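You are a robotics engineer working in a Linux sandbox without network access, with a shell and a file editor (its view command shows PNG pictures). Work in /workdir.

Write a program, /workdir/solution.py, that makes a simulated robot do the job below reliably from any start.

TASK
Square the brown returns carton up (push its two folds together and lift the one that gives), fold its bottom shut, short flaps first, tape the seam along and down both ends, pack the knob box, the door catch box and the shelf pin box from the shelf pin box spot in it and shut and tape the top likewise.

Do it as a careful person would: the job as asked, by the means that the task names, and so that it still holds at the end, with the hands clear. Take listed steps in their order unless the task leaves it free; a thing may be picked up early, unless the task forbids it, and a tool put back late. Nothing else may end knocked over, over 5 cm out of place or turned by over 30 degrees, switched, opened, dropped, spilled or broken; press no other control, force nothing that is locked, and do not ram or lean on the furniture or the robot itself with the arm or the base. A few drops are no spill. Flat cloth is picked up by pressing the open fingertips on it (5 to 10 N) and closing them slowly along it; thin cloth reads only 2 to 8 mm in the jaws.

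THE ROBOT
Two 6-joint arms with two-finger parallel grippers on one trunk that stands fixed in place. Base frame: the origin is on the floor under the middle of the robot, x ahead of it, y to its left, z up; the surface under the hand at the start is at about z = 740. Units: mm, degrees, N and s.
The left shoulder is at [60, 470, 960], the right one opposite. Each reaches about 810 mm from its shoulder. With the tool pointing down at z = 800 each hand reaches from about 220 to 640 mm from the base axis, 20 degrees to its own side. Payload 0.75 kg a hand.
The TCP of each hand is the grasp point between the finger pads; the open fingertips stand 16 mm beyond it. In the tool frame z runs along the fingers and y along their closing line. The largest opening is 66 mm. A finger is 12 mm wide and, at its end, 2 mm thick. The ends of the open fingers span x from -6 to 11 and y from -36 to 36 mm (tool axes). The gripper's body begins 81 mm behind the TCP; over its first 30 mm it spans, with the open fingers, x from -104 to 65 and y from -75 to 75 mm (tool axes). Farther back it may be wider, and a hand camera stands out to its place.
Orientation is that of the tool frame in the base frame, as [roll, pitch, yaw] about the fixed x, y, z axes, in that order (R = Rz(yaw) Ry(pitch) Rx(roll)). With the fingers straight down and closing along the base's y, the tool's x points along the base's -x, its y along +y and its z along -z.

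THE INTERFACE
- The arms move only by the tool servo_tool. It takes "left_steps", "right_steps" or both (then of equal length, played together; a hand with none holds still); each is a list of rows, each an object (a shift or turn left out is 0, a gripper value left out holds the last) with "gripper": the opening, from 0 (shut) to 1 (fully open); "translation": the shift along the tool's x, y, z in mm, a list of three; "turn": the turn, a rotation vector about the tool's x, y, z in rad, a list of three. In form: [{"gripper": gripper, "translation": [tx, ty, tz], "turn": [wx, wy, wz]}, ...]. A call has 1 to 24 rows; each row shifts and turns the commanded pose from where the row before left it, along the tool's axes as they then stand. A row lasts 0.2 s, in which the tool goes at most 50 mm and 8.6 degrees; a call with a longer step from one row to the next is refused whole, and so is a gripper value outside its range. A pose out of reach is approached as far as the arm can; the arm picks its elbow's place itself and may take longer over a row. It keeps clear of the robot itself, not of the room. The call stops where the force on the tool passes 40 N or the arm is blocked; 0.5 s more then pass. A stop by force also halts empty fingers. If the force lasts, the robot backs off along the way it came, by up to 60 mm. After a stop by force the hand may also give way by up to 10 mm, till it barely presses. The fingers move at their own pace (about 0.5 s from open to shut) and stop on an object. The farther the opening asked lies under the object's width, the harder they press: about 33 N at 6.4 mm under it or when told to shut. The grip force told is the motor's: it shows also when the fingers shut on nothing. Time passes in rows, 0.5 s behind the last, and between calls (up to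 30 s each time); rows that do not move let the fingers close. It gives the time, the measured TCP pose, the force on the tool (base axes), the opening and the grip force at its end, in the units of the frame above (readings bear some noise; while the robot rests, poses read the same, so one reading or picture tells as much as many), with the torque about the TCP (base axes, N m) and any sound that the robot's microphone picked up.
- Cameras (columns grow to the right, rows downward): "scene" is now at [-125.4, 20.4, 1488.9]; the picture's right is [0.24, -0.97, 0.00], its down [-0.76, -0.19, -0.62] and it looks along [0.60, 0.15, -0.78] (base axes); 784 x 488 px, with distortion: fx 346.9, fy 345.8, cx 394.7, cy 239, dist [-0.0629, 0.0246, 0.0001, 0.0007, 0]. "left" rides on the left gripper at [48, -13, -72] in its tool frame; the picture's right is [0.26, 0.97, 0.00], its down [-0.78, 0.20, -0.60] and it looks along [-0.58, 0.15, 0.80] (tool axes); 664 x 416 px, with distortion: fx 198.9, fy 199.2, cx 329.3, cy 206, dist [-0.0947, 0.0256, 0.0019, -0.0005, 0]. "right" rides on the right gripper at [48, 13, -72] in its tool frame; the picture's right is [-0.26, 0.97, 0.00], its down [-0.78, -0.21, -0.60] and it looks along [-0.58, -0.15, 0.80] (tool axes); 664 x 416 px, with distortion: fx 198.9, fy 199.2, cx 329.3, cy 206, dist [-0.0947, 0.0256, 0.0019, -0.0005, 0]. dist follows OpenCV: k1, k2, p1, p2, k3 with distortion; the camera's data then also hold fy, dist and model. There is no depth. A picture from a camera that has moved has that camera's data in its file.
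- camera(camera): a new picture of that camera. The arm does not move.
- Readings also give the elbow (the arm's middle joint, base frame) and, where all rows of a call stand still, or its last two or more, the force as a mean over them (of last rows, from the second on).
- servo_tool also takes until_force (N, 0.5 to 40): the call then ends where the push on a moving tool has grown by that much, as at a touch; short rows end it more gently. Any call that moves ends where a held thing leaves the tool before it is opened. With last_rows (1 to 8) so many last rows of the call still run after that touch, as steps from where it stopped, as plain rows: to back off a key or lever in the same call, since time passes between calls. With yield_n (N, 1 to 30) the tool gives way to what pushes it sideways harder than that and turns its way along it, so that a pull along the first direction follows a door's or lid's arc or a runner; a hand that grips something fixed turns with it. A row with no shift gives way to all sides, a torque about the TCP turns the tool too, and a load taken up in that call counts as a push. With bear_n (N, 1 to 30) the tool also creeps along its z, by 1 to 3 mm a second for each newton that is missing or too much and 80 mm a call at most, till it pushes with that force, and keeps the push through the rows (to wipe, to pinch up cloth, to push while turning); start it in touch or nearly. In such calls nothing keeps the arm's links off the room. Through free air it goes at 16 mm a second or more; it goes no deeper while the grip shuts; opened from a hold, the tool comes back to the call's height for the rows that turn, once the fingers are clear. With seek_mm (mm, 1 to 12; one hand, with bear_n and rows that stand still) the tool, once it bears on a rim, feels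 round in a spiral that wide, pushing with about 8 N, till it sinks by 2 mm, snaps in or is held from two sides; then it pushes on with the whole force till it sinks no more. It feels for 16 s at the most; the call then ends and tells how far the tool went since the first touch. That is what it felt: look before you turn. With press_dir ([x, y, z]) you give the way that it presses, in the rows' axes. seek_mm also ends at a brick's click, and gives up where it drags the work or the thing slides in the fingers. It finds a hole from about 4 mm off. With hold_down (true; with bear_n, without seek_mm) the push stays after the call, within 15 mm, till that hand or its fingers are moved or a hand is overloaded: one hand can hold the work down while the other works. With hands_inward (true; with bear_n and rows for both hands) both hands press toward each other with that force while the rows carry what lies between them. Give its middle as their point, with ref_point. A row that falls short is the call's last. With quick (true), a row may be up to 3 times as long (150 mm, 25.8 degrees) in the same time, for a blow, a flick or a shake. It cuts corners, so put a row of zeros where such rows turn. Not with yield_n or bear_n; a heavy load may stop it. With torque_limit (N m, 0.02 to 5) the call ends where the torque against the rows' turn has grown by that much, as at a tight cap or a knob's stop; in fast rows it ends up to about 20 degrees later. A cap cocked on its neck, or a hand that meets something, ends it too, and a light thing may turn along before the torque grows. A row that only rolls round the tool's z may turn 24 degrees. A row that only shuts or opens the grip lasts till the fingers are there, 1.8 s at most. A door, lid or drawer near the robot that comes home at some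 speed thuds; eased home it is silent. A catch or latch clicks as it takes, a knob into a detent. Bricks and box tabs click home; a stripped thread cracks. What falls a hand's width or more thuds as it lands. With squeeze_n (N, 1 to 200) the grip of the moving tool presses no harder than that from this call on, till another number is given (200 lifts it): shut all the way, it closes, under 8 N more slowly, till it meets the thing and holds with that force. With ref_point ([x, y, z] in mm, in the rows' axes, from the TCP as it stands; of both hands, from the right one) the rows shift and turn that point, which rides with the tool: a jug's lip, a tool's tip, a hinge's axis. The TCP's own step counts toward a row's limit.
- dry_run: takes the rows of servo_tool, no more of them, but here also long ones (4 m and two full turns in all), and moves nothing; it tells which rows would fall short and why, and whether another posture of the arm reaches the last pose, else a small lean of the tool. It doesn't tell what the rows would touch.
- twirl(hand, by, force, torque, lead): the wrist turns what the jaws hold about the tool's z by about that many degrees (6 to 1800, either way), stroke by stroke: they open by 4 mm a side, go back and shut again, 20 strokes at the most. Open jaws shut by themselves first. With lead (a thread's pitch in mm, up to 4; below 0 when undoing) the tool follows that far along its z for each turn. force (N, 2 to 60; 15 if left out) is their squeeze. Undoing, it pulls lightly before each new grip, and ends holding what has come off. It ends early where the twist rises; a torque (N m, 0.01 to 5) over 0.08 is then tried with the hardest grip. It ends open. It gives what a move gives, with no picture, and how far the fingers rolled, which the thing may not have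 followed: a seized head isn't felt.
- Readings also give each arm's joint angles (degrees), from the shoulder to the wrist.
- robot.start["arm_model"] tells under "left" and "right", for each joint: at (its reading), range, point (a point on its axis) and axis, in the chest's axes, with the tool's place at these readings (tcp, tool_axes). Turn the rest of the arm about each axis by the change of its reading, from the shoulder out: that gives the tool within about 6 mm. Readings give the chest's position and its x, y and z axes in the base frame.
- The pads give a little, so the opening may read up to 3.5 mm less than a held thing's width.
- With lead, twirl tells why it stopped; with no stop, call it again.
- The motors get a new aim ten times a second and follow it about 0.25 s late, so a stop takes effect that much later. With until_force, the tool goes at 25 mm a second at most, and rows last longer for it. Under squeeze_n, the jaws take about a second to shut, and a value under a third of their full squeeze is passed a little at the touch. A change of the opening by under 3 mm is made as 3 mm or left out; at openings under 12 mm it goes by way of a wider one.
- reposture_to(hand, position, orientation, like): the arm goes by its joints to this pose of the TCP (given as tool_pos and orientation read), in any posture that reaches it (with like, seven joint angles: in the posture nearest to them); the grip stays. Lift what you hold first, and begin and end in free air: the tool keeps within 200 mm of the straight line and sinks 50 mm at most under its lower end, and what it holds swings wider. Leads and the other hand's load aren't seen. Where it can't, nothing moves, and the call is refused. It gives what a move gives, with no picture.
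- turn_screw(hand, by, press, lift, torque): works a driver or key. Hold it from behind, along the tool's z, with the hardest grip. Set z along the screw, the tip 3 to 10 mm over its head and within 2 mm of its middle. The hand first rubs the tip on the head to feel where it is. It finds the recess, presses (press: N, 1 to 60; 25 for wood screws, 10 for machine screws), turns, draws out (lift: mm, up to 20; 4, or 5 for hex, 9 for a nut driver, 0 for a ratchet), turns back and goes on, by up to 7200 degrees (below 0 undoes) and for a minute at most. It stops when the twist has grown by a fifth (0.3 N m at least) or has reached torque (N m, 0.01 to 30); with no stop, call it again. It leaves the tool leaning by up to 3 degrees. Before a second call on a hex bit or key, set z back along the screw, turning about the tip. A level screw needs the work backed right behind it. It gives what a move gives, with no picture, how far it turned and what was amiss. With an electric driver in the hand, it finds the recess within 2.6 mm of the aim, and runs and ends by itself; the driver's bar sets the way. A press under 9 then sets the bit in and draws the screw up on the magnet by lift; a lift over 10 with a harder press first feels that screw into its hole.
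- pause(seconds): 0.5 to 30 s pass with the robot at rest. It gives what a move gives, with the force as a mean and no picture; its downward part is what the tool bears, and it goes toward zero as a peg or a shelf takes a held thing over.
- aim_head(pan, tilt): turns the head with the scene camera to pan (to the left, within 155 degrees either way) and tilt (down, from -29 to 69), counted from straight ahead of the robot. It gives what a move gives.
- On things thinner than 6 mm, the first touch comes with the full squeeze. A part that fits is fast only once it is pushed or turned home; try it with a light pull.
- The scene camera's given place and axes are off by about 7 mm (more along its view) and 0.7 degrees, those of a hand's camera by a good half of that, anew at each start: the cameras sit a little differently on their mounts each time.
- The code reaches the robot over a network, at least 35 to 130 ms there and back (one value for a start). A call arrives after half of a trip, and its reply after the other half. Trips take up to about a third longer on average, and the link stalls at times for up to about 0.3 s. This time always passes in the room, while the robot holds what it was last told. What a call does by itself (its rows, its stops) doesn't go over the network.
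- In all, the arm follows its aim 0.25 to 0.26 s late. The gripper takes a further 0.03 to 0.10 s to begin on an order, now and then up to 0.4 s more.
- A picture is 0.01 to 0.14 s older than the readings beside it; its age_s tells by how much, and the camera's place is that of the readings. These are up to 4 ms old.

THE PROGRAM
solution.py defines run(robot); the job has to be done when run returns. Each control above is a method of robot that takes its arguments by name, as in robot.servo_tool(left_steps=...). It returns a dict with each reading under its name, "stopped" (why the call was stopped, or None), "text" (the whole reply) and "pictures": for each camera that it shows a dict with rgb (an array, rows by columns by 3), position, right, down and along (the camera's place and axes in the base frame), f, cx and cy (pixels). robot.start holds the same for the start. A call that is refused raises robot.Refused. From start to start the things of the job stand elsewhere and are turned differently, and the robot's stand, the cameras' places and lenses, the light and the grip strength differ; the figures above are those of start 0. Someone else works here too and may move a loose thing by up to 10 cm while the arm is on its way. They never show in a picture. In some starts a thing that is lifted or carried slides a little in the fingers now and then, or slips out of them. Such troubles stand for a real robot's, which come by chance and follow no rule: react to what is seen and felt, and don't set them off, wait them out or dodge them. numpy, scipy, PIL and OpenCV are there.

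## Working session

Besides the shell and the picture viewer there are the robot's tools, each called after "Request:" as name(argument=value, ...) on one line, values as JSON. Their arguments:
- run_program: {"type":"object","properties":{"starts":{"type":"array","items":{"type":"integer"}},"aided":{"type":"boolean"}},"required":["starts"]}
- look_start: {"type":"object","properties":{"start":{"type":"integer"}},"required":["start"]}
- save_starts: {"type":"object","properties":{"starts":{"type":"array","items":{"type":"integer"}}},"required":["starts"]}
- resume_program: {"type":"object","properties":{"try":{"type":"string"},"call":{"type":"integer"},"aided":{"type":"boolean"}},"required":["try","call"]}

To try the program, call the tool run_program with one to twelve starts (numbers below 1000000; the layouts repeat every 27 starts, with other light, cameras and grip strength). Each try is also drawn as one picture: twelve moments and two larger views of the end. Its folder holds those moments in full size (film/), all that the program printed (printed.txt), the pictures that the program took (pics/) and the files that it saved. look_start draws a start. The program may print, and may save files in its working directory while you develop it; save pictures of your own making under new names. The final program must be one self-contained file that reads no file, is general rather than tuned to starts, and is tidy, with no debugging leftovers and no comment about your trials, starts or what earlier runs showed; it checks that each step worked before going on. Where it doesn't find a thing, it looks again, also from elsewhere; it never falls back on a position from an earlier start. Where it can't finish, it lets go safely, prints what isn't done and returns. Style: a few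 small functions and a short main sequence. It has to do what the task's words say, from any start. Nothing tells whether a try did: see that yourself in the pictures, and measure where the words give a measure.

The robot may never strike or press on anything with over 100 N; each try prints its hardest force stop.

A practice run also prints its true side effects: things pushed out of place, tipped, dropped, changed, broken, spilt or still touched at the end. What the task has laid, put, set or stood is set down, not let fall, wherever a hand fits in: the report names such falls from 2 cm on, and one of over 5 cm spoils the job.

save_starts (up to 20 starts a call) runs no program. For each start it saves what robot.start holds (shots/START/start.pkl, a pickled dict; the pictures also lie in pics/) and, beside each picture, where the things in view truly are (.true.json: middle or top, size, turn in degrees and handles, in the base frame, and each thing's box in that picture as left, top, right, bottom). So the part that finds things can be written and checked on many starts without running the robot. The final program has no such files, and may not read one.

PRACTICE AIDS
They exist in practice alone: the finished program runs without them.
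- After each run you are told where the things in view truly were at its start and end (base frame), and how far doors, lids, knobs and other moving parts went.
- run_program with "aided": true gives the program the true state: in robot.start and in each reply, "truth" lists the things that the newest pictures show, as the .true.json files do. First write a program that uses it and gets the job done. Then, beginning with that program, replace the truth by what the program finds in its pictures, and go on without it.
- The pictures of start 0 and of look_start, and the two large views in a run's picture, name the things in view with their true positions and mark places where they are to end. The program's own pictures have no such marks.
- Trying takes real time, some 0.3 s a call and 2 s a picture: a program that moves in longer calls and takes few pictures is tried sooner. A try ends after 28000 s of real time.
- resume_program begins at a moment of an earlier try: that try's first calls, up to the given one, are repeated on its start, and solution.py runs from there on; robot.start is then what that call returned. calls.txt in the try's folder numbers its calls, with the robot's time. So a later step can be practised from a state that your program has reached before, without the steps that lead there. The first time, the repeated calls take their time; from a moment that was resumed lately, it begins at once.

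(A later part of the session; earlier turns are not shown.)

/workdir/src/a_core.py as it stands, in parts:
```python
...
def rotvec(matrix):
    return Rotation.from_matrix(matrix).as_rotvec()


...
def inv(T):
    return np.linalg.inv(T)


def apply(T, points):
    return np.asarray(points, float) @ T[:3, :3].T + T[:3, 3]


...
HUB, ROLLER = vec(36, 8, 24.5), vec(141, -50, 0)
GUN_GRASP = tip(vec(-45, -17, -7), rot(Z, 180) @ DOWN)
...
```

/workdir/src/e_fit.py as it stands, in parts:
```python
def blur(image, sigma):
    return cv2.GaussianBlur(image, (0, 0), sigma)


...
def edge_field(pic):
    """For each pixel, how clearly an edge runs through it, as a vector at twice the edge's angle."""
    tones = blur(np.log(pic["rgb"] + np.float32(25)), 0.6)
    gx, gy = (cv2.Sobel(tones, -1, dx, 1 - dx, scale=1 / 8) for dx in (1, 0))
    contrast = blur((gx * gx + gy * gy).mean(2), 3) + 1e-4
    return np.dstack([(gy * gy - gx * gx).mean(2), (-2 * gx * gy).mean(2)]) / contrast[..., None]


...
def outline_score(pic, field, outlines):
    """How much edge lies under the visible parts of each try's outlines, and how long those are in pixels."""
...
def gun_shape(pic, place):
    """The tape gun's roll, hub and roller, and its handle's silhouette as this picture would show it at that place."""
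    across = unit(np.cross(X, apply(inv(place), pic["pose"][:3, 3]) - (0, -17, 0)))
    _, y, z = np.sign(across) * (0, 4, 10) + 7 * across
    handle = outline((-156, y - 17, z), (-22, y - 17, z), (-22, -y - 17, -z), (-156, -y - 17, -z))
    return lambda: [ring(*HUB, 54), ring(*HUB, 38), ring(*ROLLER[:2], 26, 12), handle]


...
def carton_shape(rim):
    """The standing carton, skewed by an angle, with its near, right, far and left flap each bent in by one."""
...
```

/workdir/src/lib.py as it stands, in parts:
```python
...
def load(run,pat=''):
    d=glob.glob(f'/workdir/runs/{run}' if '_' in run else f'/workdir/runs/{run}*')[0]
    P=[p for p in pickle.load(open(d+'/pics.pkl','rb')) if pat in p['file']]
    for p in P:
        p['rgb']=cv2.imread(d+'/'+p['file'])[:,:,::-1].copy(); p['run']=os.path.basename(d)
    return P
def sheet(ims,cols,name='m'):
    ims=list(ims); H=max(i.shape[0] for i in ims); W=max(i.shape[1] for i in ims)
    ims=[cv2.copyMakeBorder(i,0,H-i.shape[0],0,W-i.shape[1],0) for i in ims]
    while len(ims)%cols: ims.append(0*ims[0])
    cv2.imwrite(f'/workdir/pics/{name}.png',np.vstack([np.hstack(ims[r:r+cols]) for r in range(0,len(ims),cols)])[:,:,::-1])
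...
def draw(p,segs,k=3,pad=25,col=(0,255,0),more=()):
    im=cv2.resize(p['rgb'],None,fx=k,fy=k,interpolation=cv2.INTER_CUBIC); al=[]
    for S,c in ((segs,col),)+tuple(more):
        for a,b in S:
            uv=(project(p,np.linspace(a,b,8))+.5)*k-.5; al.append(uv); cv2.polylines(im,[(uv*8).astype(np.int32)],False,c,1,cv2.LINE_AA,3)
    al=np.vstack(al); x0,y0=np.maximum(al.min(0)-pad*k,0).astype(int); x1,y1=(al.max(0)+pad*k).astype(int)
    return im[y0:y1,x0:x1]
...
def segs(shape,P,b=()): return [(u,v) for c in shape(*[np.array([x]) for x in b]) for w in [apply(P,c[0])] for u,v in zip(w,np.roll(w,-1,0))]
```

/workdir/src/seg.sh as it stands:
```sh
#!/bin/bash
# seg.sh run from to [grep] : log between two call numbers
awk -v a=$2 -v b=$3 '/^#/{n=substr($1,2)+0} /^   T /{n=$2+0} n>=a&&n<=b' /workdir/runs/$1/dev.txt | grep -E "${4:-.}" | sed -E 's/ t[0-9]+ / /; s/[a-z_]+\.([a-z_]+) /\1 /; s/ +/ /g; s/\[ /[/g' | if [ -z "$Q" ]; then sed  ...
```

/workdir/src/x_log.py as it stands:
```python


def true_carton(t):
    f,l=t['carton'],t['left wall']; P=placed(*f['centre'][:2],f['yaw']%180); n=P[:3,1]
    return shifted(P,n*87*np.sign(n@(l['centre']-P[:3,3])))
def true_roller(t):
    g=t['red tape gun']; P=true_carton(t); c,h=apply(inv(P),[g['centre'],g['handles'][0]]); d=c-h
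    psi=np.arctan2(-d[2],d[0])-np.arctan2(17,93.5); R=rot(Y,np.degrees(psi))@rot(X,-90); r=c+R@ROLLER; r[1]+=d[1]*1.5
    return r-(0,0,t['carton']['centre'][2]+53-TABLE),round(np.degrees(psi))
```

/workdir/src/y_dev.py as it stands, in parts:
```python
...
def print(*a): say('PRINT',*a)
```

```bash
cd /workdir/runs/049_start0; ls film; grep -E '^#(132|134|139|140|142|147|149|154) ' dev.txt | cut -c1-14 | uniq | tr '\n' ' '; cat /workdir/dev/mont.py | head -20; for s in 25 12; do grep -B0 -A60 '== square' ../049_start$s/dev.txt | grep -E 'has_buckled|  T ' | cut -c1-100; done; /workdir/src/seg.sh 049_start12 128 147 'lead|T |sleeve'
```

```text
00_0s.png
01_60s.png
02_80s.png
03_111s.png
04_141s.png
05_188s.png
06_198s.png
07_246s.png
08_252s.png
09_286s.png
10_308s.png
11_333s.png
#132 t256 open #134 t258 squa #139 t264 squa #140 t265 brea #142 t268 brea #147 t275 brea #149 t280 brea #154 t288 brea #!/usr/bin/env python3
# mont.py out cols scale [flip] files...
import sys,cv2,numpy as np,os
out,cols,sc=sys.argv[1],int(sys.argv[2]),float(sys.argv[3]); fs=sys.argv[4:]
crop=None
if fs[0].startswith('crop='): crop=[int(v) for v in fs.pop(0)[5:].split(',')]
ims=[]
for f in fs:
    i=cv2.imread(f)
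    if 'right' in f or 'left' in f: i=i[::-1,::-1].copy()
    if crop and ('scene' in f or 'film' in f or len(crop)>4): i=i[crop[1]:crop[3],crop[0]:crop[2]]
    i=cv2.resize(i,None,fx=sc,fy=sc,interpolation=cv2.INTER_CUBIC if sc>1 else cv2.INTER_AREA)
    ims.append(i)
H,W=next((i for i,f in zip(ims,fs) if 'scene' in f),ims[0]).shape[:2]
for k,(i,f) in enumerate(zip(ims,fs)):
    s=min(H/i.shape[0],W/i.shape[1]); i=cv2.resize(i,None,fx=s,fy=s,interpolation=cv2.INTER_AREA)[:H,:W]
    o=np.zeros((H,W,3),np.uint8); o[:i.shape[0],:i.shape[1]]=i
    cv2.putText(o,os.path.basename(f)[:-4],(4,14),0,.5,(0,255,255),1); ims[k]=o
while len(ims)%cols: ims.append(np.zeros((H,W,3),np.uint8))
cv2.imwrite('/workdir/pics/'+out+'.png',np.vstack([np.hstack(ims[r:r+cols]) for r in range(0,len(ims),cols)]))
   T 105 th2 bb=0 fb=0 lb=0 bt=0 ft=0 lt=0
   T 111 car[402,99,742]-91/0
   T 113 th2 bb=0 fb=0 lb=0 bt=0 ft=0 lt=0
   T 119 car[403,96,748]-90/3 th4 rb=-0
   fit open_sleeve.has_buckled [407  93 739] 87.6 [5] d9/2 s1163 q1.17
   T 121 car[402,96,742]-90/0 th11
   fit open_sleeve.has_buckled [401  97 739] 88.8 [12] d7/2 s1269 q1.19
   T 105 th2 bb=0 fb=0 lb=0 bt=0 ft=0 lt=0
   T 111 car[403,97,742]-91/0
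   T 113 th2 bb=0 fb=0 lb=0 bt=0 ft=0 lt=0
   T 119 car[403,95,750]-91/4
   fit open_sleeve.has_buckled [411  94 743] 88.2 [1] d4/3 s1301 q1.34
   T 121 car[404,95,750]-91/4
   fit open_sleeve.has_buckled [413  96 740] 90.3 [2] d8/1 s1298 q1.32
   T 123 car[404,95,749]-91/4 th4
   fit open_sleeve.has_buckled [413  98 740] 89.0 [2] d8/2 s1336 q1.36
   T 125 car[404,95,742]-91/0 th12 rb=-0 bt=-0 lt=-0
   fit open_sleeve.has_buckled [408  95 739] 87.5 [11] d5/2 s1424 q1.29
#128 open_sleeve l p[411 199 755] e[1 0 0] a1 F[-7 10 6] g0.0 L7.5
#128 open_sleeve r p[406 -179 877] e[1 1 -1] a0 F[0 -4 -5] g0.0 L7.2
#129 open_sleeve l p[410 179 756] e[0 -2 1] a1 F[-6 8 4] g0.0 L7.6
#129 open_sleeve r p[407 -163 906] e[1 1 1] a0 F[0 -5 -4] g0.0 L7.3
#130 open_sleeve l p[411 158 755] e[1 -2 1] a1 F[-6 7 4] g0.0 L7.8
#130 open_sleeve r p[406 -143 924] e[0 2 2] a0 F[-8 -8 2] g0.0 L7.5
#131 open_sleeve l p[411 137 754] e[2 0 1] a1 F[-6 7 4] g0.0 L8.0
#131 open_sleeve r p[406 -121 929] e[0 2 2] a1 F[-6 -8 3] g0.0 L7.7
#132 lead r p[406 -121 930] e[0 2 2] a0 F[-5 -6 9] g0.0 L7.7
#135 lead r p[407 -92 927] e[0 2 1] a0 F[-7 -4 9] g0.0 L8.2
#136 lead r p[407 -64 920] e[0 2 2] a0 F[-3 -2 8] g0.0 L8.6
#137 lead r p[407 -36 907] e[0 3 2] a1 F[-7 -6 4] g0.0 L9.0
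#138 lead r p[409 -12 891] e[1 3 3] a1 F[-7 -7 3] g0.0 L9.4
#139 lead r p[418 12 881] e[9 1 19] a2 F[-8 -14 15] g0.0 L9.8
#141 lead r p[408 -26 893] e[0 0 -4] a0 F[8 9 0] g0.0 L9.2
#142 lead r p[407 -52 909] e[0 0 -2] a0 F[9 9 0] g0.0 L8.8
#143 lead r p[408 -79 926] e[1 -1 -4] a0 F[8 8 -2] g0.0 L8.4
#144 lead r p[406 -109 932] e[0 -1 -3] a1 F[10 8 -1] g0.0 L7.9
#145 lead r p[407 -139 933] e[1 0 -2] a0 F[9 8 0] g0.0 L7.5
#146 lead r p[406 -180 963] e[1 0 -3] a0 F[8 6 -1] g0.0 L6.9
```

```bash
cd /workdir/src; cat > /tmp/s.py <<'E'
from lib import *
ims=[]
for s in 0,12,25:
    P=load(f'049_start{s}','square')
    for p in P:
        T=p['truth']
        if 'has_b' in p['why']: print(s,p['n'],T.get('left wall',{}).get('now'),T.get('left wall',{}).get('pivot'),T.get('back wall',{}).get('pivot'),T.get('right wall',{}).get('pivot'),apply(p['hands']['left'],(2,-2,16)).round(1),apply(p['hands']['right'],(2,2,16)).round(1)); q=p
for k in 'left wall','back wall','carton': print(q['truth'].get(k))
E
./py /tmp/s.py
```

```text
0 121 2.0 [404.0, 48.0, 762.0] [404.0, -192.0, 780.0] None [403.5 215.2 742.8] [ 398.7 -190.5  777.9]
0 123 2.0 [404.0, 48.0, 763.0] [404.0, -191.0, 780.0] None [403.5 215.1 742.8] [ 398.8 -190.   778.1]
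0 125 2.0 [404.0, 48.0, 763.0] [404.0, -191.0, 781.0] None [403.6 214.6 743. ] [ 399.8 -189.7  779.2]
0 127 2.0 [404.0, 48.0, 763.0] [405.0, -191.0, 782.0] None [403.4 214.9 742.8] [ 399.7 -189.9  779.1]
0 129 2.0 [404.0, 48.0, 763.0] [405.0, -191.0, 782.0] None [403.4 214.8 742.8] [ 400.7 -189.6  780.2]
0 131 2.0 [405.0, 48.0, 763.0] [405.0, -191.0, 782.0] None [403.6 214.4 743. ] [ 400.1 -189.2  780.1]
0 133 2.0 [405.0, 48.0, 764.0] [406.0, -191.0, 783.0] None [403.6 214.4 743. ] [ 400.8 -189.1  780.9]
12 119 2.0 [403.0, 46.0, 762.0] [400.0, -194.0, 778.0] None [411.4 213.  743.1] [ 404.9 -191.1  777.8]
12 121 2.0 [403.0, 46.0, 762.0] [401.0, -193.0, 779.0] None [411.6 213.1 743.3] [ 406.  -191.3  777.7]
12 123 3.6 [403.0, 46.0, 765.0] [401.0, -193.0, 779.0] None [411.8 212.6 743.5] [ 405.9 -191.3  778.3]
12 125 12.4 [403.0, 49.0, 780.0] [400.0, -191.0, 780.0] None [412.3 212.6 743.6] [ 405.3 -188.8  779.6]
25 119 3.5 [402.0, 47.0, 763.0] [401.0, -193.0, 775.0] None [404.6 211.2 742. ] [ 394.7 -194.4  778.1]
25 121 10.9 [402.0, 49.0, 776.0] [400.0, -191.0, 776.0] None [404.2 211.2 742. ] [ 393.5 -192.1  778.6]
{'name': 'brown returns carton left wall', 'centre': [402.0, 133.0, 762.0], 'moves': 'turns', 'axis': [-1.0, 0.01, 0.0], 'pivot': [402.0, 49.0, 776.0], 'now': 10.9, 'shut_open': [90.0, 0.0]}
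{'name': 'brown returns carton back wall', 'centre': [401.0, -71.0, 778.0], 'moves': 'turns', 'axis': [-1.0, 0.01, 0.0], 'pivot': [400.0, -191.0, 776.0], 'now': 169.1, 'shut_open': [90.0, 0.0]}
{'name': 'brown returns carton', 'centre': [402.0, 96.0, 742.0], 'size': [240.0, 101.0, 4.0], 'yaw': -90.0, 'tilt': 0, 'foot_top_z': [740.0, 744.0]}
```

```bash
cd /workdir/src; ./seg.sh 049_start12 286 300 | grep -v rest; ./seg.sh 049_start25 266 274 | grep -v rest; ./seg.sh 049_start12 149 160 | grep -v 'rest\|confirm'; cd ../runs/049_start12; /workdir/dev/mont.py m 3 2 crop=230,100,530,330 p28[68]*scene.png p298*.png
```

```text
 T 287 car[296,4,874]-86/89 red[517,-504,769]31/0
 fit fit_carton [383 7 740] 93.0 [2 90 90 90 90] d43/17 s955 q1.34
#288 hover l p[374 166 957] e[-1 -1 -3] a0 F[2 -1 3] g66.0 L6.3
#288 hover r p[395 -156 955] e[3 -4 -5] a2 F[2 0 3] g66.0 L6.9
 T 289 bb=90 fb=90 rb=90 bt=1 ft=1 rt=0
 fit confirm [385 8 740] 93.9 [2 90 90 90 90] d2/1 s949 q1.33
 fit confirm [385 8 740] 94.0 [2 90 90 90 90] d2/1 s951 q1.33
#290 come_down l p[376 166 855] e[1 -1 3] a1 F[-9 9 20] g66.0 L7.0
#290 come_down r p[397 -157 851] e[5 -5 0] a1 F[-8 -4 13] g66.0 L7.5
#291 turn_over l p[384 151 854] e[8 4 3] a1 F[-8 14 20] g66.0 L7.2
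#291 turn_over r p[405 -145 852] e[15 -12 0] a2 F[-3 -15 21] g66.0 L7.7
#292 stay l p[379 143 854] e[3 -4 3] a1 F[-4 12 17] g66.0 L7.2
#292 stay r p[398 -134 852] e[7 -2 0] a2 F[-3 -7 11] g66.0 L7.7
#294 turn_over l p[400 146 830] e[0 -4 -1] a0 F[-5 10 5] g66.0 L7.6
#294 turn_over r p[404 -131 831] e[4 -1 0] a2 F[-6 -8 8] g66.0 L7.8
#295 turn_over l p[401 146 821] e[1 -3 2] a1 F[-6 8 8] g66.0 L7.6
#295 turn_over r p[407 -132 822] e[7 -2 2] a2 F[-5 -9 8] g65.8 L7.8
#296 nudge l p[397 166 815] e[-3 0 -4] a0 F[5 -2 -5] g66.0 L7.5
#296 nudge r p[405 -152 816] e[5 -6 -4] a1 F[5 2 -4] g66.0 L7.6
 T 299 car[400,10,915]-89/180 red[517,-504,769]31/0
 fit fit_carton [326 -3 740] 90.5 [-2 11 90 -23 -6] d83/20 s1164 q1.09
 fit fit_carton [354 7 740] 90.5 [-2 90 90 90 90] d63/20 s790 q1.11
CHECK flip True
== splay at call 299 cpu 254
 fit fit_carton [328 25 740] 90.2 [-1 9 -8 -20 16] d94/20 s1262 q1.10
#266 come_down l p[391 165 852] e[-1 -1 1] a1 F[-6 2 5] g65.8 L7.3
#266 come_down r p[402 -153 853] e[0 1 1] a0 F[-7 -6 13] g65.8 L7.6
#267 turn_over l p[394 147 852] e[2 1 0] a0 F[-5 6 8] g65.8 L7.4
#267 turn_over r p[407 -139 854] e[6 -5 2] a1 F[-6 -11 16] g65.8 L7.8
#268 stay l p[393 145 852] e[1 -1 1] a0 F[-5 15 10] g65.8 L7.5
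#268 stay r p[403 -133 853] e[2 1 2] a0 F[-6 -14 12] g66.1 L7.8
#270 turn_over l p[400 149 830] e[0 -1 -1] a0 F[-7 12 6] g65.8 L7.6
#270 turn_over r p[401 -129 830] e[1 1 -1] a0 F[-4 -12 5] g65.8 L7.8
#271 turn_over l p[401 150 819] e[1 0 0] a0 F[-5 12 7] g65.8 L7.7
#271 turn_over r p[401 -129 820] e[1 1 0] a0 F[-3 -13 7] g65.8 L7.8
#272 nudge l p[398 166 816] e[-2 1 -4] a0 F[5 -3 -6] g65.8 L7.5
#272 nudge r p[398 -147 814] e[-2 -1 -5] a1 F[6 3 -7] g65.8 L7.6
#150 hover l p[398 147 959] e[-2 -1 -1] a0 F[1 0 4] g66.0 L6.9
#150 hover r p[402 -171 957] e[0 0 -3] a1 F[0 0 3] g65.7 L6.8
 T 151 bb=0 fb=0 rb=-0 bt=-0 ft=0 lt=-0 rt=-0
#152 come_down l p[400 146 828] e[-1 -2 0] a0 F[-5 2 5] g66.0 L7.6
#152 come_down r p[402 -171 827] e[0 0 -1] a0 F[-6 -2 6] g65.7 L7.4
#153 turn_over l p[402 130 827] e[1 2 -1] a0 F[-7 7 5] g66.0 L7.8
#153 turn_over r p[403 -153 824] e[1 -1 -4] a0 F[-7 -8 6] g65.7 L7.6
#154 stay l p[404 130 828] e[3 2 0] a1 F[-6 17 5] g65.7 L7.8
#154 stay r p[405 -152 825] e[3 -1 -3] a1 F[-6 -16 5] g65.7 L7.6
#156 turn_over l p[400 148 886] e[0 -2 0] a0 F[-7 11 4] g66.0 L7.4
#156 turn_over r p[400 -129 884] e[0 1 -2] a0 F[-6 -12 6] g65.8 L7.5
#157 turn_over l p[401 148 876] e[1 -2 2] a0 F[-7 12 8] g66.0 L7.5
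#157 turn_over r p[401 -128 876] e[1 2 2] a0 F[-5 -13 8] g65.7 L7.6
#158 nudge l p[398 165 872] e[-2 -1 -2] a0 F[5 -3 -5] g66.0 L7.3
#158 nudge r p[399 -147 871] e[-1 -1 -3] a0 F[6 3 -7] g65.7 L7.4
 T 160 car[318,9,876]-90/90 th90
 fit fit_carton [405 8 740] 89.7 [0 3 -1 -3 1] d38/20 s1665 q1.53
 fit fit_sleeve [429 179 740] 88.0 [3] d199/2 s556 q0.67
 fit fit_sleeve [458 12 740] 90.2 [89] d43/0 s925 q1.05
CHECK stand True
== short1 at call 160 cpu 120
 fit fit_carton [406 9 740] 89.5 [0 2 -3 -1 1] d39/20 s1539 q1.41[ WARN:0@0.007] global loadsave.cpp:275 findDecoder imread_('p28[68]*scene.png'): can't open/read file: check file path/integrity
Traceback (most recent call last):
  File "/workdir/dev/mont.py", line 11, in <module>
    if crop and ('scene' in f or 'film' in f or len(crop)>4): i=i[crop[1]:crop[3],crop[0]:crop[2]]
                                                                ~^^^^^^^^^^^^^^^^^^^^^^^^^^^^^^^^^
TypeError: 'NoneType' object is not subscriptable
```

View /workdir/pics/m.png

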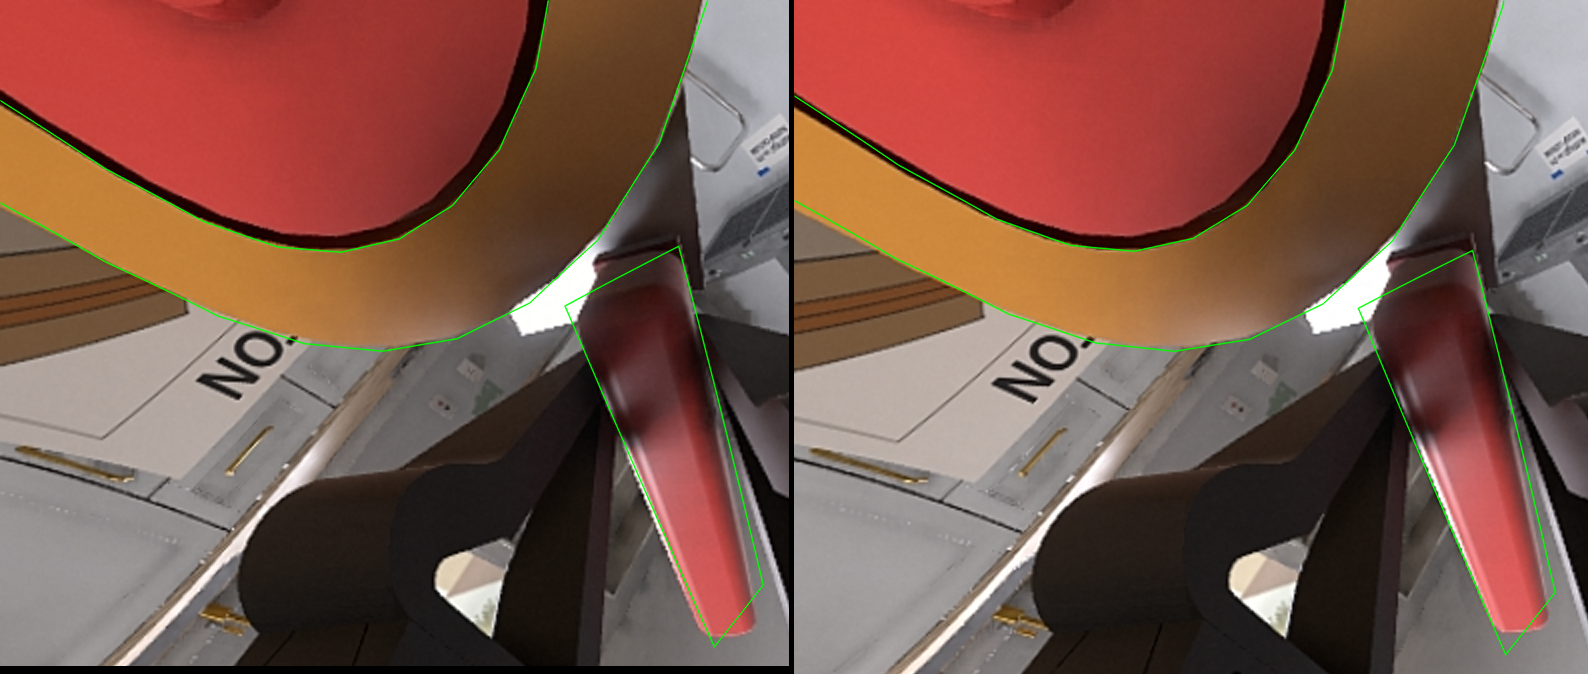

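```bash
cd /workdir/src; ./seg.sh 049_start25 163 166 'T |fit'; ./seg.sh 049_start25 284 380 'T |is_packed|fit_carton|push_aside|bend_flaps|set_box|stay|==' | grep -v 'tow' | W=130 cut -c1-130; cd ../runs/049_start25; /workdir/dev/mont.py m 3 1 crop=200,60,580,330 $(ls p*pack*left.png | sed -n '2p;4p;6p') $(ls p*short2*scene.png | tail -1) $(ls p*long2*scene.png | sed -n '3,4p')
```

```text
 T 166 car[313,14,876]-89/90 red[420,-550,769]10/0 lb=84
 fit fit_carton [402 13 740] 89.8 [0 1 83 2 17] d43/20 s1466 q1.48
 fit fit_carton [401 13 740] 89.8 [0 3 90 0 8] d43/20 s1452 q1.44
#284 rest l p[373 470 1075] e[2 0 2] a1 F[8 -1 3] g0.0 L3.3
#284 rest r p[342 -600 1076] e[0 1 3] a1 F[7 -3 2] g0.0 L3.3
 T 285 car[479,4,792]-93/90 red[420,-547,769]11/0
 fit fit_carton [393 5 740] 86.6 [0 -31 -1 -41 2] d37/23 s1591 q1.48
== pack1 at call 285 cpu 273
 fit fit_carton [392 6 740] 86.1 [0 -22 -1 -44 3] d38/24 s1624 q1.42
#292 stay l p[376 356 773] e[-2 -1 -3] a0 F[1 1 7] g54.2 L5.9
 T 294 kno[375,359,807]-90/0 bb=90 fb=90 lb=90 rb=90 bt=-33 ft=-34
#295 set_box l p[398 7 970] e[0 0 0] a0 F[-11 13 -6] g54.2 L9.8
#296 set_box l p[396 6 798] e[-2 0 -3] a0 F[3 -2 2] g54.2 L10.0
#297 set_box l p[396 6 782] e[-2 0 -4] a0 F[0 0 2] g54.2 L10.0
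#298 stay l p[395 5 782] e[-4 -2 -4] a0 F[-1 1 2] g61.2 L10.0
#299 nudge l p[397 4 817] e[-2 -3 -4] a1 F[-2 1 -6] g61.2 L10.0
#300 push_aside l p[362 8 819] e[1 -1 2] a0 F[-10 11 1] g26.1 L10.0
#301 push_aside l p[392 7 812] e[0 1 -6] a0 F[-1 0 -6] g0.0 L9.9
#303 look_from l p[401 69 974] e[-2 -2 -2] a0 F[-8 9 -2] g65.8 L8.5
 fit is_packed [449 0 746] -96.7 [] d32/97 s530 q1.82
== pack2 at call 305 cpu 293
 T 306 car[496,-2,792]-93/90 kno[448,4,766]-96/0
 fit fit_carton [409 0 740] 85.9 [-1 -30 -1 -36 2] d30/24 s1506 q1.39
#312 stay l p[544 355 765] e[-2 -2 -3] a0 F[-2 1 3] g44.1 L9.0
 T 314 doo[540,361,802]91/0 th89 bb=90 fb=90 lb=90 bt=-33 ft=-34
#315 set_box l p[400 2 967] e[-3 1 -3] a0 F[-10 13 -5] g44.1 L9.9
#316 set_box l p[404 -3 807] e[1 -5 14] a2 F[-2 2 15] g44.4 L10.1
#317 set_box l p[404 -6 801] e[1 -8 23] a2 F[-7 8 20] g45.8 L10.1
#318 stay l p[405 -8 800] e[2 -9 22] a3 F[-5 6 18] g50.8 L10.2
#319 nudge l p[401 -3 809] e[-2 -4 -5] a0 F[-2 1 -5] g51.0 L10.1
#320 push_aside l p[435 -2 813] e[-1 -2 -4] a0 F[10 -12 -4] g11.0 L10.1
#321 push_aside l p[409 0 814] e[0 -1 -4] a0 F[12 -14 -3] g0.0 L10.2
#323 look_from l p[403 68 976] e[0 -3 0] a0 F[-8 9 -3] g65.8 L8.6
 fit is_packed [350 -4 754] 101.0 [] d41/101 s401 q1.33
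== pack3 at call 325 cpu 313
 T 326 car[501,-5,792]-93/90 kno[409,5,773]-95/90 doo[358,-1,770]102/90
 fit fit_carton [414 -5 740] 85.8 [-1 -30 -1 -44 2] d27/24 s1583 q1.43
 T 328 th89 bb=90 fb=90 lb=90 rb=90 bt=-33 ft=-34 rt=-0
#331 stay r p[291 -26 909] e[2 2 1] a1 F[-2 -4 1] g2.6 L7.5
#333 stay r p[274 -23 907] e[-2 0 -1] a0 F[2 7 -2] g53.1 L7.4
 T 336 car[491,5,792]-90/90 red[420,-547,769]11/0 kno[398,11,773]-92/90 doo[348,3,770]104/90
 fit fit_carton [404 2 740] 89.4 [1 -29 -1 -43 3] d32/21 s1549 q1.37
#342 stay l p[457 358 769] e[-2 -2 -3] a0 F[-2 0 4] g49.0 L7.4
 T 344 she[454,364,805]-89/0 th89 bb=90 fb=90 lb=90 rb=90 bt=-31 ft=-34
#345 set_box l p[398 1 969] e[0 -2 -1] a0 F[-11 14 -6] g49.0 L9.9
#346 set_box l p[400 -4 824] e[2 -8 27] a3 F[-4 5 22] g49.6 L10.0
#347 set_box l p[400 -7 809] e[2 -10 27] a3 F[-6 6 22] g49.6 L10.0
#348 stay l p[401 -1 790] e[2 -4 8] a1 F[2 1 10] g56.0 L10.1
#349 nudge l p[397 1 815] e[-1 -2 -2] a0 F[1 -1 -5] g56.3 L10.0
#351 look_from l p[403 69 977] e[0 -3 1] a0 F[-8 9 -2] g66.1 L8.6
 fit is_packed [386 -8 754] -90.0 [] d40/90 s213 q1.03
== short2 at call 353 cpu 344
 T 354 car[490,5,792]-90/90 doo[345,4,770]104/90 she[400,0,817]-90/3
 fit fit_carton [404 1 740] 88.9 [0 -29 0 -43 1] d31/21 s1565 q1.37
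 T 356 bb=90 fb=90 lb=90 rb=90 bt=-31 ft=-34 rt=-0
#357 come_down l p[406 185 895] e[-1 -2 0] a0 F[2 -1 5] g0.0 L7.4
#357 come_down r p[400 -184 895] e[0 1 0] a1 F[0 0 3] g0.0 L7.4
#359 stay l p[411 91 841] e[5 -12 17] a3 F[10 -13 14] g0.0 L8.7
#359 stay r p[408 -88 855] e[7 13 31] a4 F[4 7 27] g0.0 L8.7
#361 bend_flaps l p[404 99 882] e[-1 -1 -2] a0 F[8 -9 -1] g0.0 L8.6
#361 bend_flaps r p[403 -100 880] e[1 -2 -5] a0 F[9 8 -3] g0.0 L8.6
#362 rest l p[371 467 1075] e[0 -3 3] a1 F[8 0 4] g0.0 L3.2
#362 rest r p[343 -601 1076] e[1 1 3] a0 F[7 -3 4] g0.0 L3.3
 T 363 red[420,-547,769]11/0 kno[397,11,773]-92/90 lt=69
 fit fit_carton [403 2 740] 89.1 [-1 -28 58 -45 74] d32/21 s1424 q1.44
== long2 at call 363 cpu 366
 fit fit_carton [402 1 740] 88.8 [-1 -28 57 -45 72] d32/21 s1413 q1.43
 T 366 bb=90 fb=90 lb=90 rb=90 bt=-31 ft=-34 rt=56
#369 stay r p[282 -28 910] e[2 1 1] a0 F[-3 -9 0] g2.6 L7.4
#371 stay r p[335 -184 910] e[0 -1 1] a1 F[-2 -1 -1] g52.8 L5.4
 T 375 car[472,-19,792]-49/90 red[420,-547,769]11/0 kno[399,-76,773]-51/90 doo[364,-116,770]145/90 she[408,-83,817]-48/3
 fit fit_carton [410 -81 740] 131.2 [0 -30 59 -29 76] d51/21 s1319 q1.22
 T 377 th89 bb=90 fb=90 lb=90 rb=90 bt=-28 ft=-34 lt=69 rt=56
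#378 come_down l p[520 26 914] e[-1 -2 1] a0 F[3 -1 4] g0.0 L10.4
#378 come_down r p[293 -183 915] e[0 0 -1] a0 F[1 1 5] g0.0 L4.5
#379 bend_flaps l p[513 4 914] e[81 54 55] a11 F[3 -1 1] g0.0 L10.2
#379 bend_flaps r p[368 -121 857] e[-14 -17 -5] a5 F[3 4 -6] g0.0 L6.9
TROUBLE 379 stopped in row 15 (left hand): the arm was blocked; the commanded pose is now the measured one ['fold_long_flaps', 'be
PRINT fold the long top flaps: stopped in row 15 (left hand): the arm was blocked; the commanded pose is now the measured one
```

```bash
cd /workdir/src; ./seg.sh 049_start12 205 258 'roller|!!|gun_in' | tr '\n' ' ' | sed "s/ roller//g; s/{'heard': //g; s/!! //g"; cat > /tmp/s.py <<'E'
from lib import *
P=[p for p in load('049_start12','tape1')]; a=[p for p in P if p['camera']=='scene'][-1]; b=P[-1]
C=[p for p in P if 'fits' in p][-1]['fits'][-1][-1][0]
S=lambda e:[tuple(apply(C,[(e*124,30,187-d),(e*124,45,187-d)])) for d in (0,20,40,60,80,100)]+[tuple(apply(C,[(-e*124,-30,189),(-e*124,-45,189)]))]
ims=[draw(a,S(1),3),draw(b,S(-1),2,50)]
L=[p for p in load('049_start25','pack') if 'look_from' in p['why']]; ims+=[cv2.resize(L[0]['rgb'][:260,180:480],None,fx=2,fy=2)]
sheet(ims,3); print()
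for run,st in (('049_start25','short1'),('049_start12','short1'),('049_start25','short2')):
  Q=[p for p in load(run,st) if 'fits' in p]
  for p in Q[0],Q[-1]:
    C,b,_,_=p['fits'][0][-1]; F=blur(edge_field(p),.6); rim=187 if st=='short1' else 104
    for k in 2,4:
        A=np.arange(-4,101,1.); B=np.tile(b,(len(A),1)); B[:,k]=A
        s,l=outline_score(p,F,[apply(C,c) for c in carton_shape(rim)(*B.T)]); sc=s-.7*l
        print(run[-2:],st,k,(sc-sc.max()).reshape(-1,7).max(1).astype(int))
E
./py /tmp/s.py
```

```text
 fit gun_in_hand [595 -293 1058] 142.7 [] d8/6 s1490 q1.35  [-176.5 -13.5 16.2] 50  [-170.8 -12.9 -48.3] 30  [-140.1 -10.6 -55.2] 30  215 'rip'}  [-139.1 -11.8 -17. ] 23  [-169.8 -11.6 -14.6] 28  [-166.5 -12.2 25.9] 58  [-127. -12.4 25.1] 101  223 'rip'}  [-142.6 -7.9 -10.9] 104  [-126.3 -11.7 22.1] 101  [-110.7 -12.3 19.1] 101  229 'rip'}  [-109.8 -9.7 12.3] 100  231 'rip'}  [-80.8 -8.9 12.3] 100  237 'rip, rip, rip, rip, rip'}  [97.6 -12.3 12.3] 103  [114.9 -11.6 11.4] 109  [138.4 -8.1 3.2] 139  [136.4 -8.6 -18.8] 167  246 'rip'}  [133.1 -13.9 -54.7] 159  [132.9 -10.8 -90.9] 149  [167.6 -12.2 -82.5] 131  252 'snap'}  [256.2 -18.1 -62.6] 110  [225.5 -17.9 49.3] 116 
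25 short1 2 [   0  -83  -91 -136 -152 -160 -132 -151 -158 -148 -123 -147 -116 -108 -116]
25 short1 4 [   0  -60  -67  -69 -127 -204 -200 -197 -192 -187 -171 -172 -170 -142 -141]
25 short1 2 [-213 -141 -148 -149 -163 -159 -160 -159 -174 -166 -146  -62  -46   -3    0]
25 short1 4 [-100  -49   -4  -18  -92  -86  -87  -68  -72  -68  -64  -55  -46    0   -2]
12 short1 2 [   0  -78 -100 -147 -175 -163 -161 -149 -165 -170 -152 -154 -112 -113 -121]
12 short1 4 [   0  -71  -70  -93 -155 -198 -195 -193 -187 -180 -161 -141 -118 -129 -131]
12 short1 2 [-152  -70  -54  -95 -112 -102  -94 -100 -101  -86  -92  -92  -57  -20    0]
12 short1 4 [-217 -192 -138 -143 -162 -165 -163 -163 -158 -169 -139 -135  -58    0   -2]
25 short2 2 [   0  -76  -99 -140 -202 -230 -229 -213 -253 -235 -209 -190 -165 -149 -131]
25 short2 4 [   0  -99 -133 -173 -231 -313 -345 -345 -353 -369 -360 -326 -289 -305 -318]
25 short2 2 [-394 -308 -301 -339 -332 -344 -339 -299    0  -53 -274 -251 -248 -245 -227]
25 short2 4 [-307 -272 -211 -243 -248 -222 -228 -219 -194 -152  -20    0 -144 -184 -201]
```

View /workdir/pics/m.png

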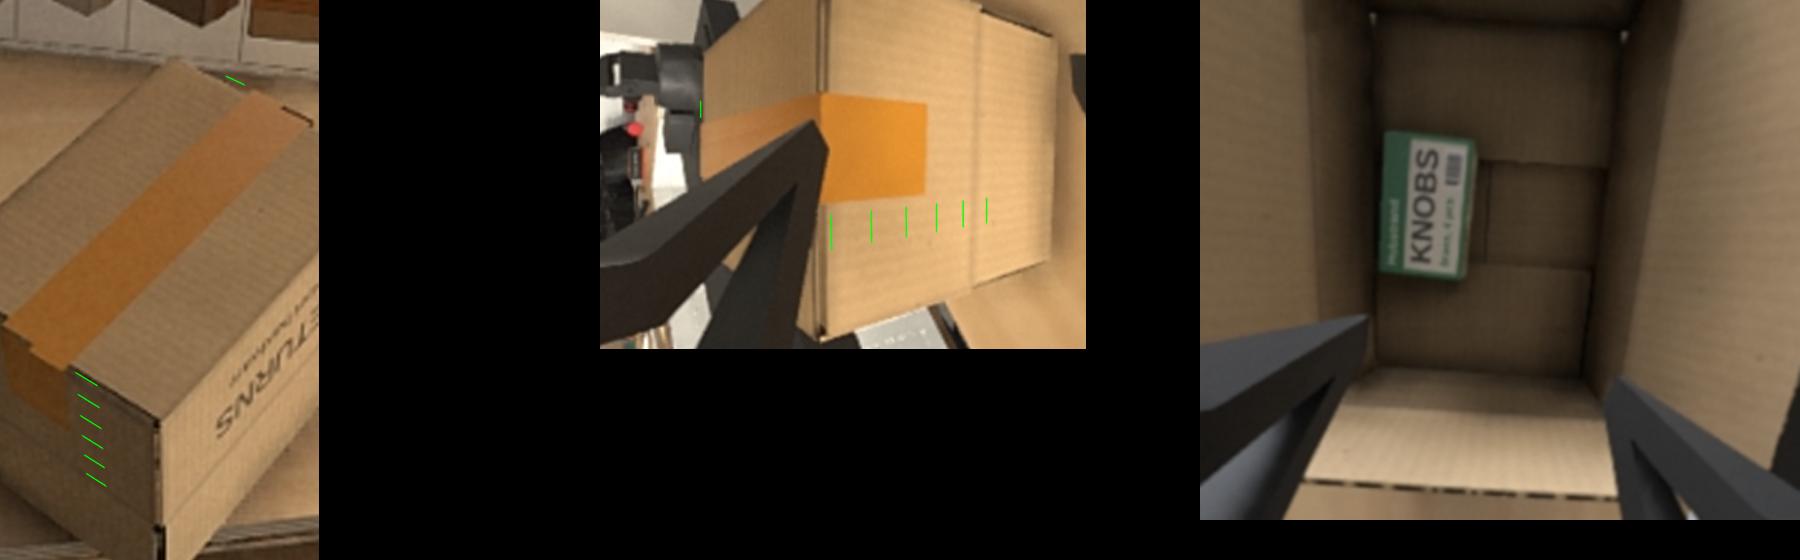

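```bash
cd /workdir/src; ./seg.sh 049_start12 186 210 'T |fit|take_gun|stay|hover|tape_seam'; cat > /tmp/s.py <<'E'
from lib import *
exec(open('x_log.py').read()); ims=[]
for run in '049_start12','049_start25':
    P=load(run,'tape1')
    for p in P:
        if 'gun' in p['why'] and p['camera']=='right':
            g,_,_,_,f=p['fits'][0]; ims.append(draw(p,segs(gun_shape(p,f[0]),f[0]),1,200)); D=inv(g)@f[0]; print(p['why'],D[:3,3],np.degrees(rotvec(D[:3,:3])))
    C=[p for p in P if 'confirm_carton' in p['why']][1]['fits'][0][-1][0]
    for p in [p for p in P if 'roll' in p['why']][:7:6]:
        G=p['hands']['right']@inv(GUN_GRASP); T=dict(P[0]['truth']); [T.update(q['truth']) for q in load(run) if q['n']<=p['n']]
        print(apply(inv(C)@G,ROLLER)-(0,0,189),apply(inv(C)@G@D,ROLLER)-(0,0,189),true_roller(T),true_carton(T)[:2,3],C[:2,3],G[:3,3],T['red tape gun']['centre'])
sheet(ims,2)
E
./py /tmp/s.py
```

```text
#186 stay l p[442 -44 944] e[12 5 2] a1 F[9 -1 11] g0.0 L10.1
#186 stay r p[385 -105 948] e[3 0 3] a1 F[-4 -4 15] g0.0 L6.8
 T 190 car[343,-134,876]-48/90 red[512,-497,769]29/0
 fit fit_carton [412 -79 740] 131.9 [2 53 90 55 88] d49/22 s1485 q1.51
 fit fit_carton [413 -78 740] 132.6 [3 50 63 56 89] d49/23 s1418 q1.35
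 fit find_gun [512 -495 769] 29.0 [] d38/19 s662 q1.91
#193 hover l p[380 -43 1050] e[-1 0 2] a0 F[-6 12 -4] g65.8 L9.2
 T 194 th88 bb=53 fb=53 lb=89 rb=90 bt=-0 ft=2 lt=-0
 fit confirm [413 -78 740] 132.2 [3 50 63 56 89] d0/0 s1253 q1.23
 fit confirm [413 -78 740] 132.2 [3 50 63 56 89] d0/0 s1253 q1.23
#195 come_down l p[380 -44 1009] e[-1 0 0] a0 F[1 -1 4] g65.8 L9.2
#196 tape_seam l p[381 -48 961] e[0 -4 13] a2 F[1 -2 11] g65.3 L9.2
#197 stay l p[381 -46 948] e[0 -2 0] a1 F[5 -8 19] g65.1 L9.3
#198 hover r p[483 -532 868] e[4 1 -2] a0 F[-8 0 1] g66.0 L7.4
 fit confirm [509 -495 769] 29.5 [] d4/1 s1378 q1.65
 fit confirm [509 -495 769] 29.6 [] d4/1 s1378 q1.65
#200 take_gun r p[476 -532 775] e[0 1 -3] a0 F[2 0 4] g66.0 L7.6
#201 stay r p[475 -532 774] e[-1 1 -4] a0 F[0 -1 5] g22.1 L7.6
#202 take_gun r p[408 -569 795] e[1 -1 -4] a1 F[-8 6 0] g21.7 L8.0
#203 take_gun r p[408 -571 993] e[1 -3 -6] a1 F[0 0 -9] g21.7 L7.5
#205 take_gun r p[580 -558 1279] e[2 3 -6] a2 F[8 -1 -4] g21.7 L6.1
 T 206 car[344,-133,877]-48/90 red[600,-514,1265]82/103 bb=90 fb=90 lb=90 bt=0 ft=1 rt=-0
 fit confirm [415 -80 740] 131.3 [0 90 90 90 90] d2/1 s934 q1.21
 fit confirm [415 -80 740] 131.3 [0 90 90 90 90] d2/1 s934 q1.21
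#207 tape_seam r p[599 -302 1113] e[0 0 -3] a0 F[0 2 -1] g21.7 L7.4
 fit gun_in_hand [595 -293 1058] 142.7 [] d8/6 s1490 q1.35
#209 roll r p[613 -317 1074] e[2 0 -3] a1 F[2 1 0] g21.7 L7.8
 T 210 car[344,-132,877]-48/90 red[612,-301,1023]123/95 bt=1
take_gun.confirm_gun [-2.98  2.03  0.  ] [0.   0.   0.53]
tape_seam.gun_in_hand [5.21 2.76 5.36] [ 1.28 -5.65  0.56]
[-164.47  -17.81   22.52] [-163.52   -0.26   14.58] (array([-176.54,  -13.48,   16.18]), 50) [408.65 -73.79] [415.15 -79.59] [ 612.77 -295.55 1027.66] [612.0, -301.0, 1023.0]
[-110.04  -17.33   29.18] [-115.66    0.17   23.36] (array([-126.98,  -12.41,   25.15]), 101) [408.65 -73.79] [415.15 -79.59] [ 509.33 -177.42 1105.14] [509.0, -185.0, 1102.0]
take_gun.confirm_gun [ 0.37 -0.78  0.  ] [0.   0.   0.64]
tape_seam.gun_in_hand [4.74 2.17 3.83] [-0.73 -2.21 -0.03]
[-163.62   -1.51   19.94] [-162.3     8.44   15.13] (array([-166.37,    3.37,   17.48]), 50) [410.61 -76.25] [412.2 -82.3] [ 594.01 -311.2  1025.21] [594.0, -308.0, 1022.0]
[-111.86   -2.97   28.75] [-114.81    6.99   24.76] (array([-120.33,    1.55,   25.91]), 101) [410.61 -76.25] [412.2 -82.3] [ 499.91 -185.99 1105.43] [500.0, -186.0, 1103.0]
```

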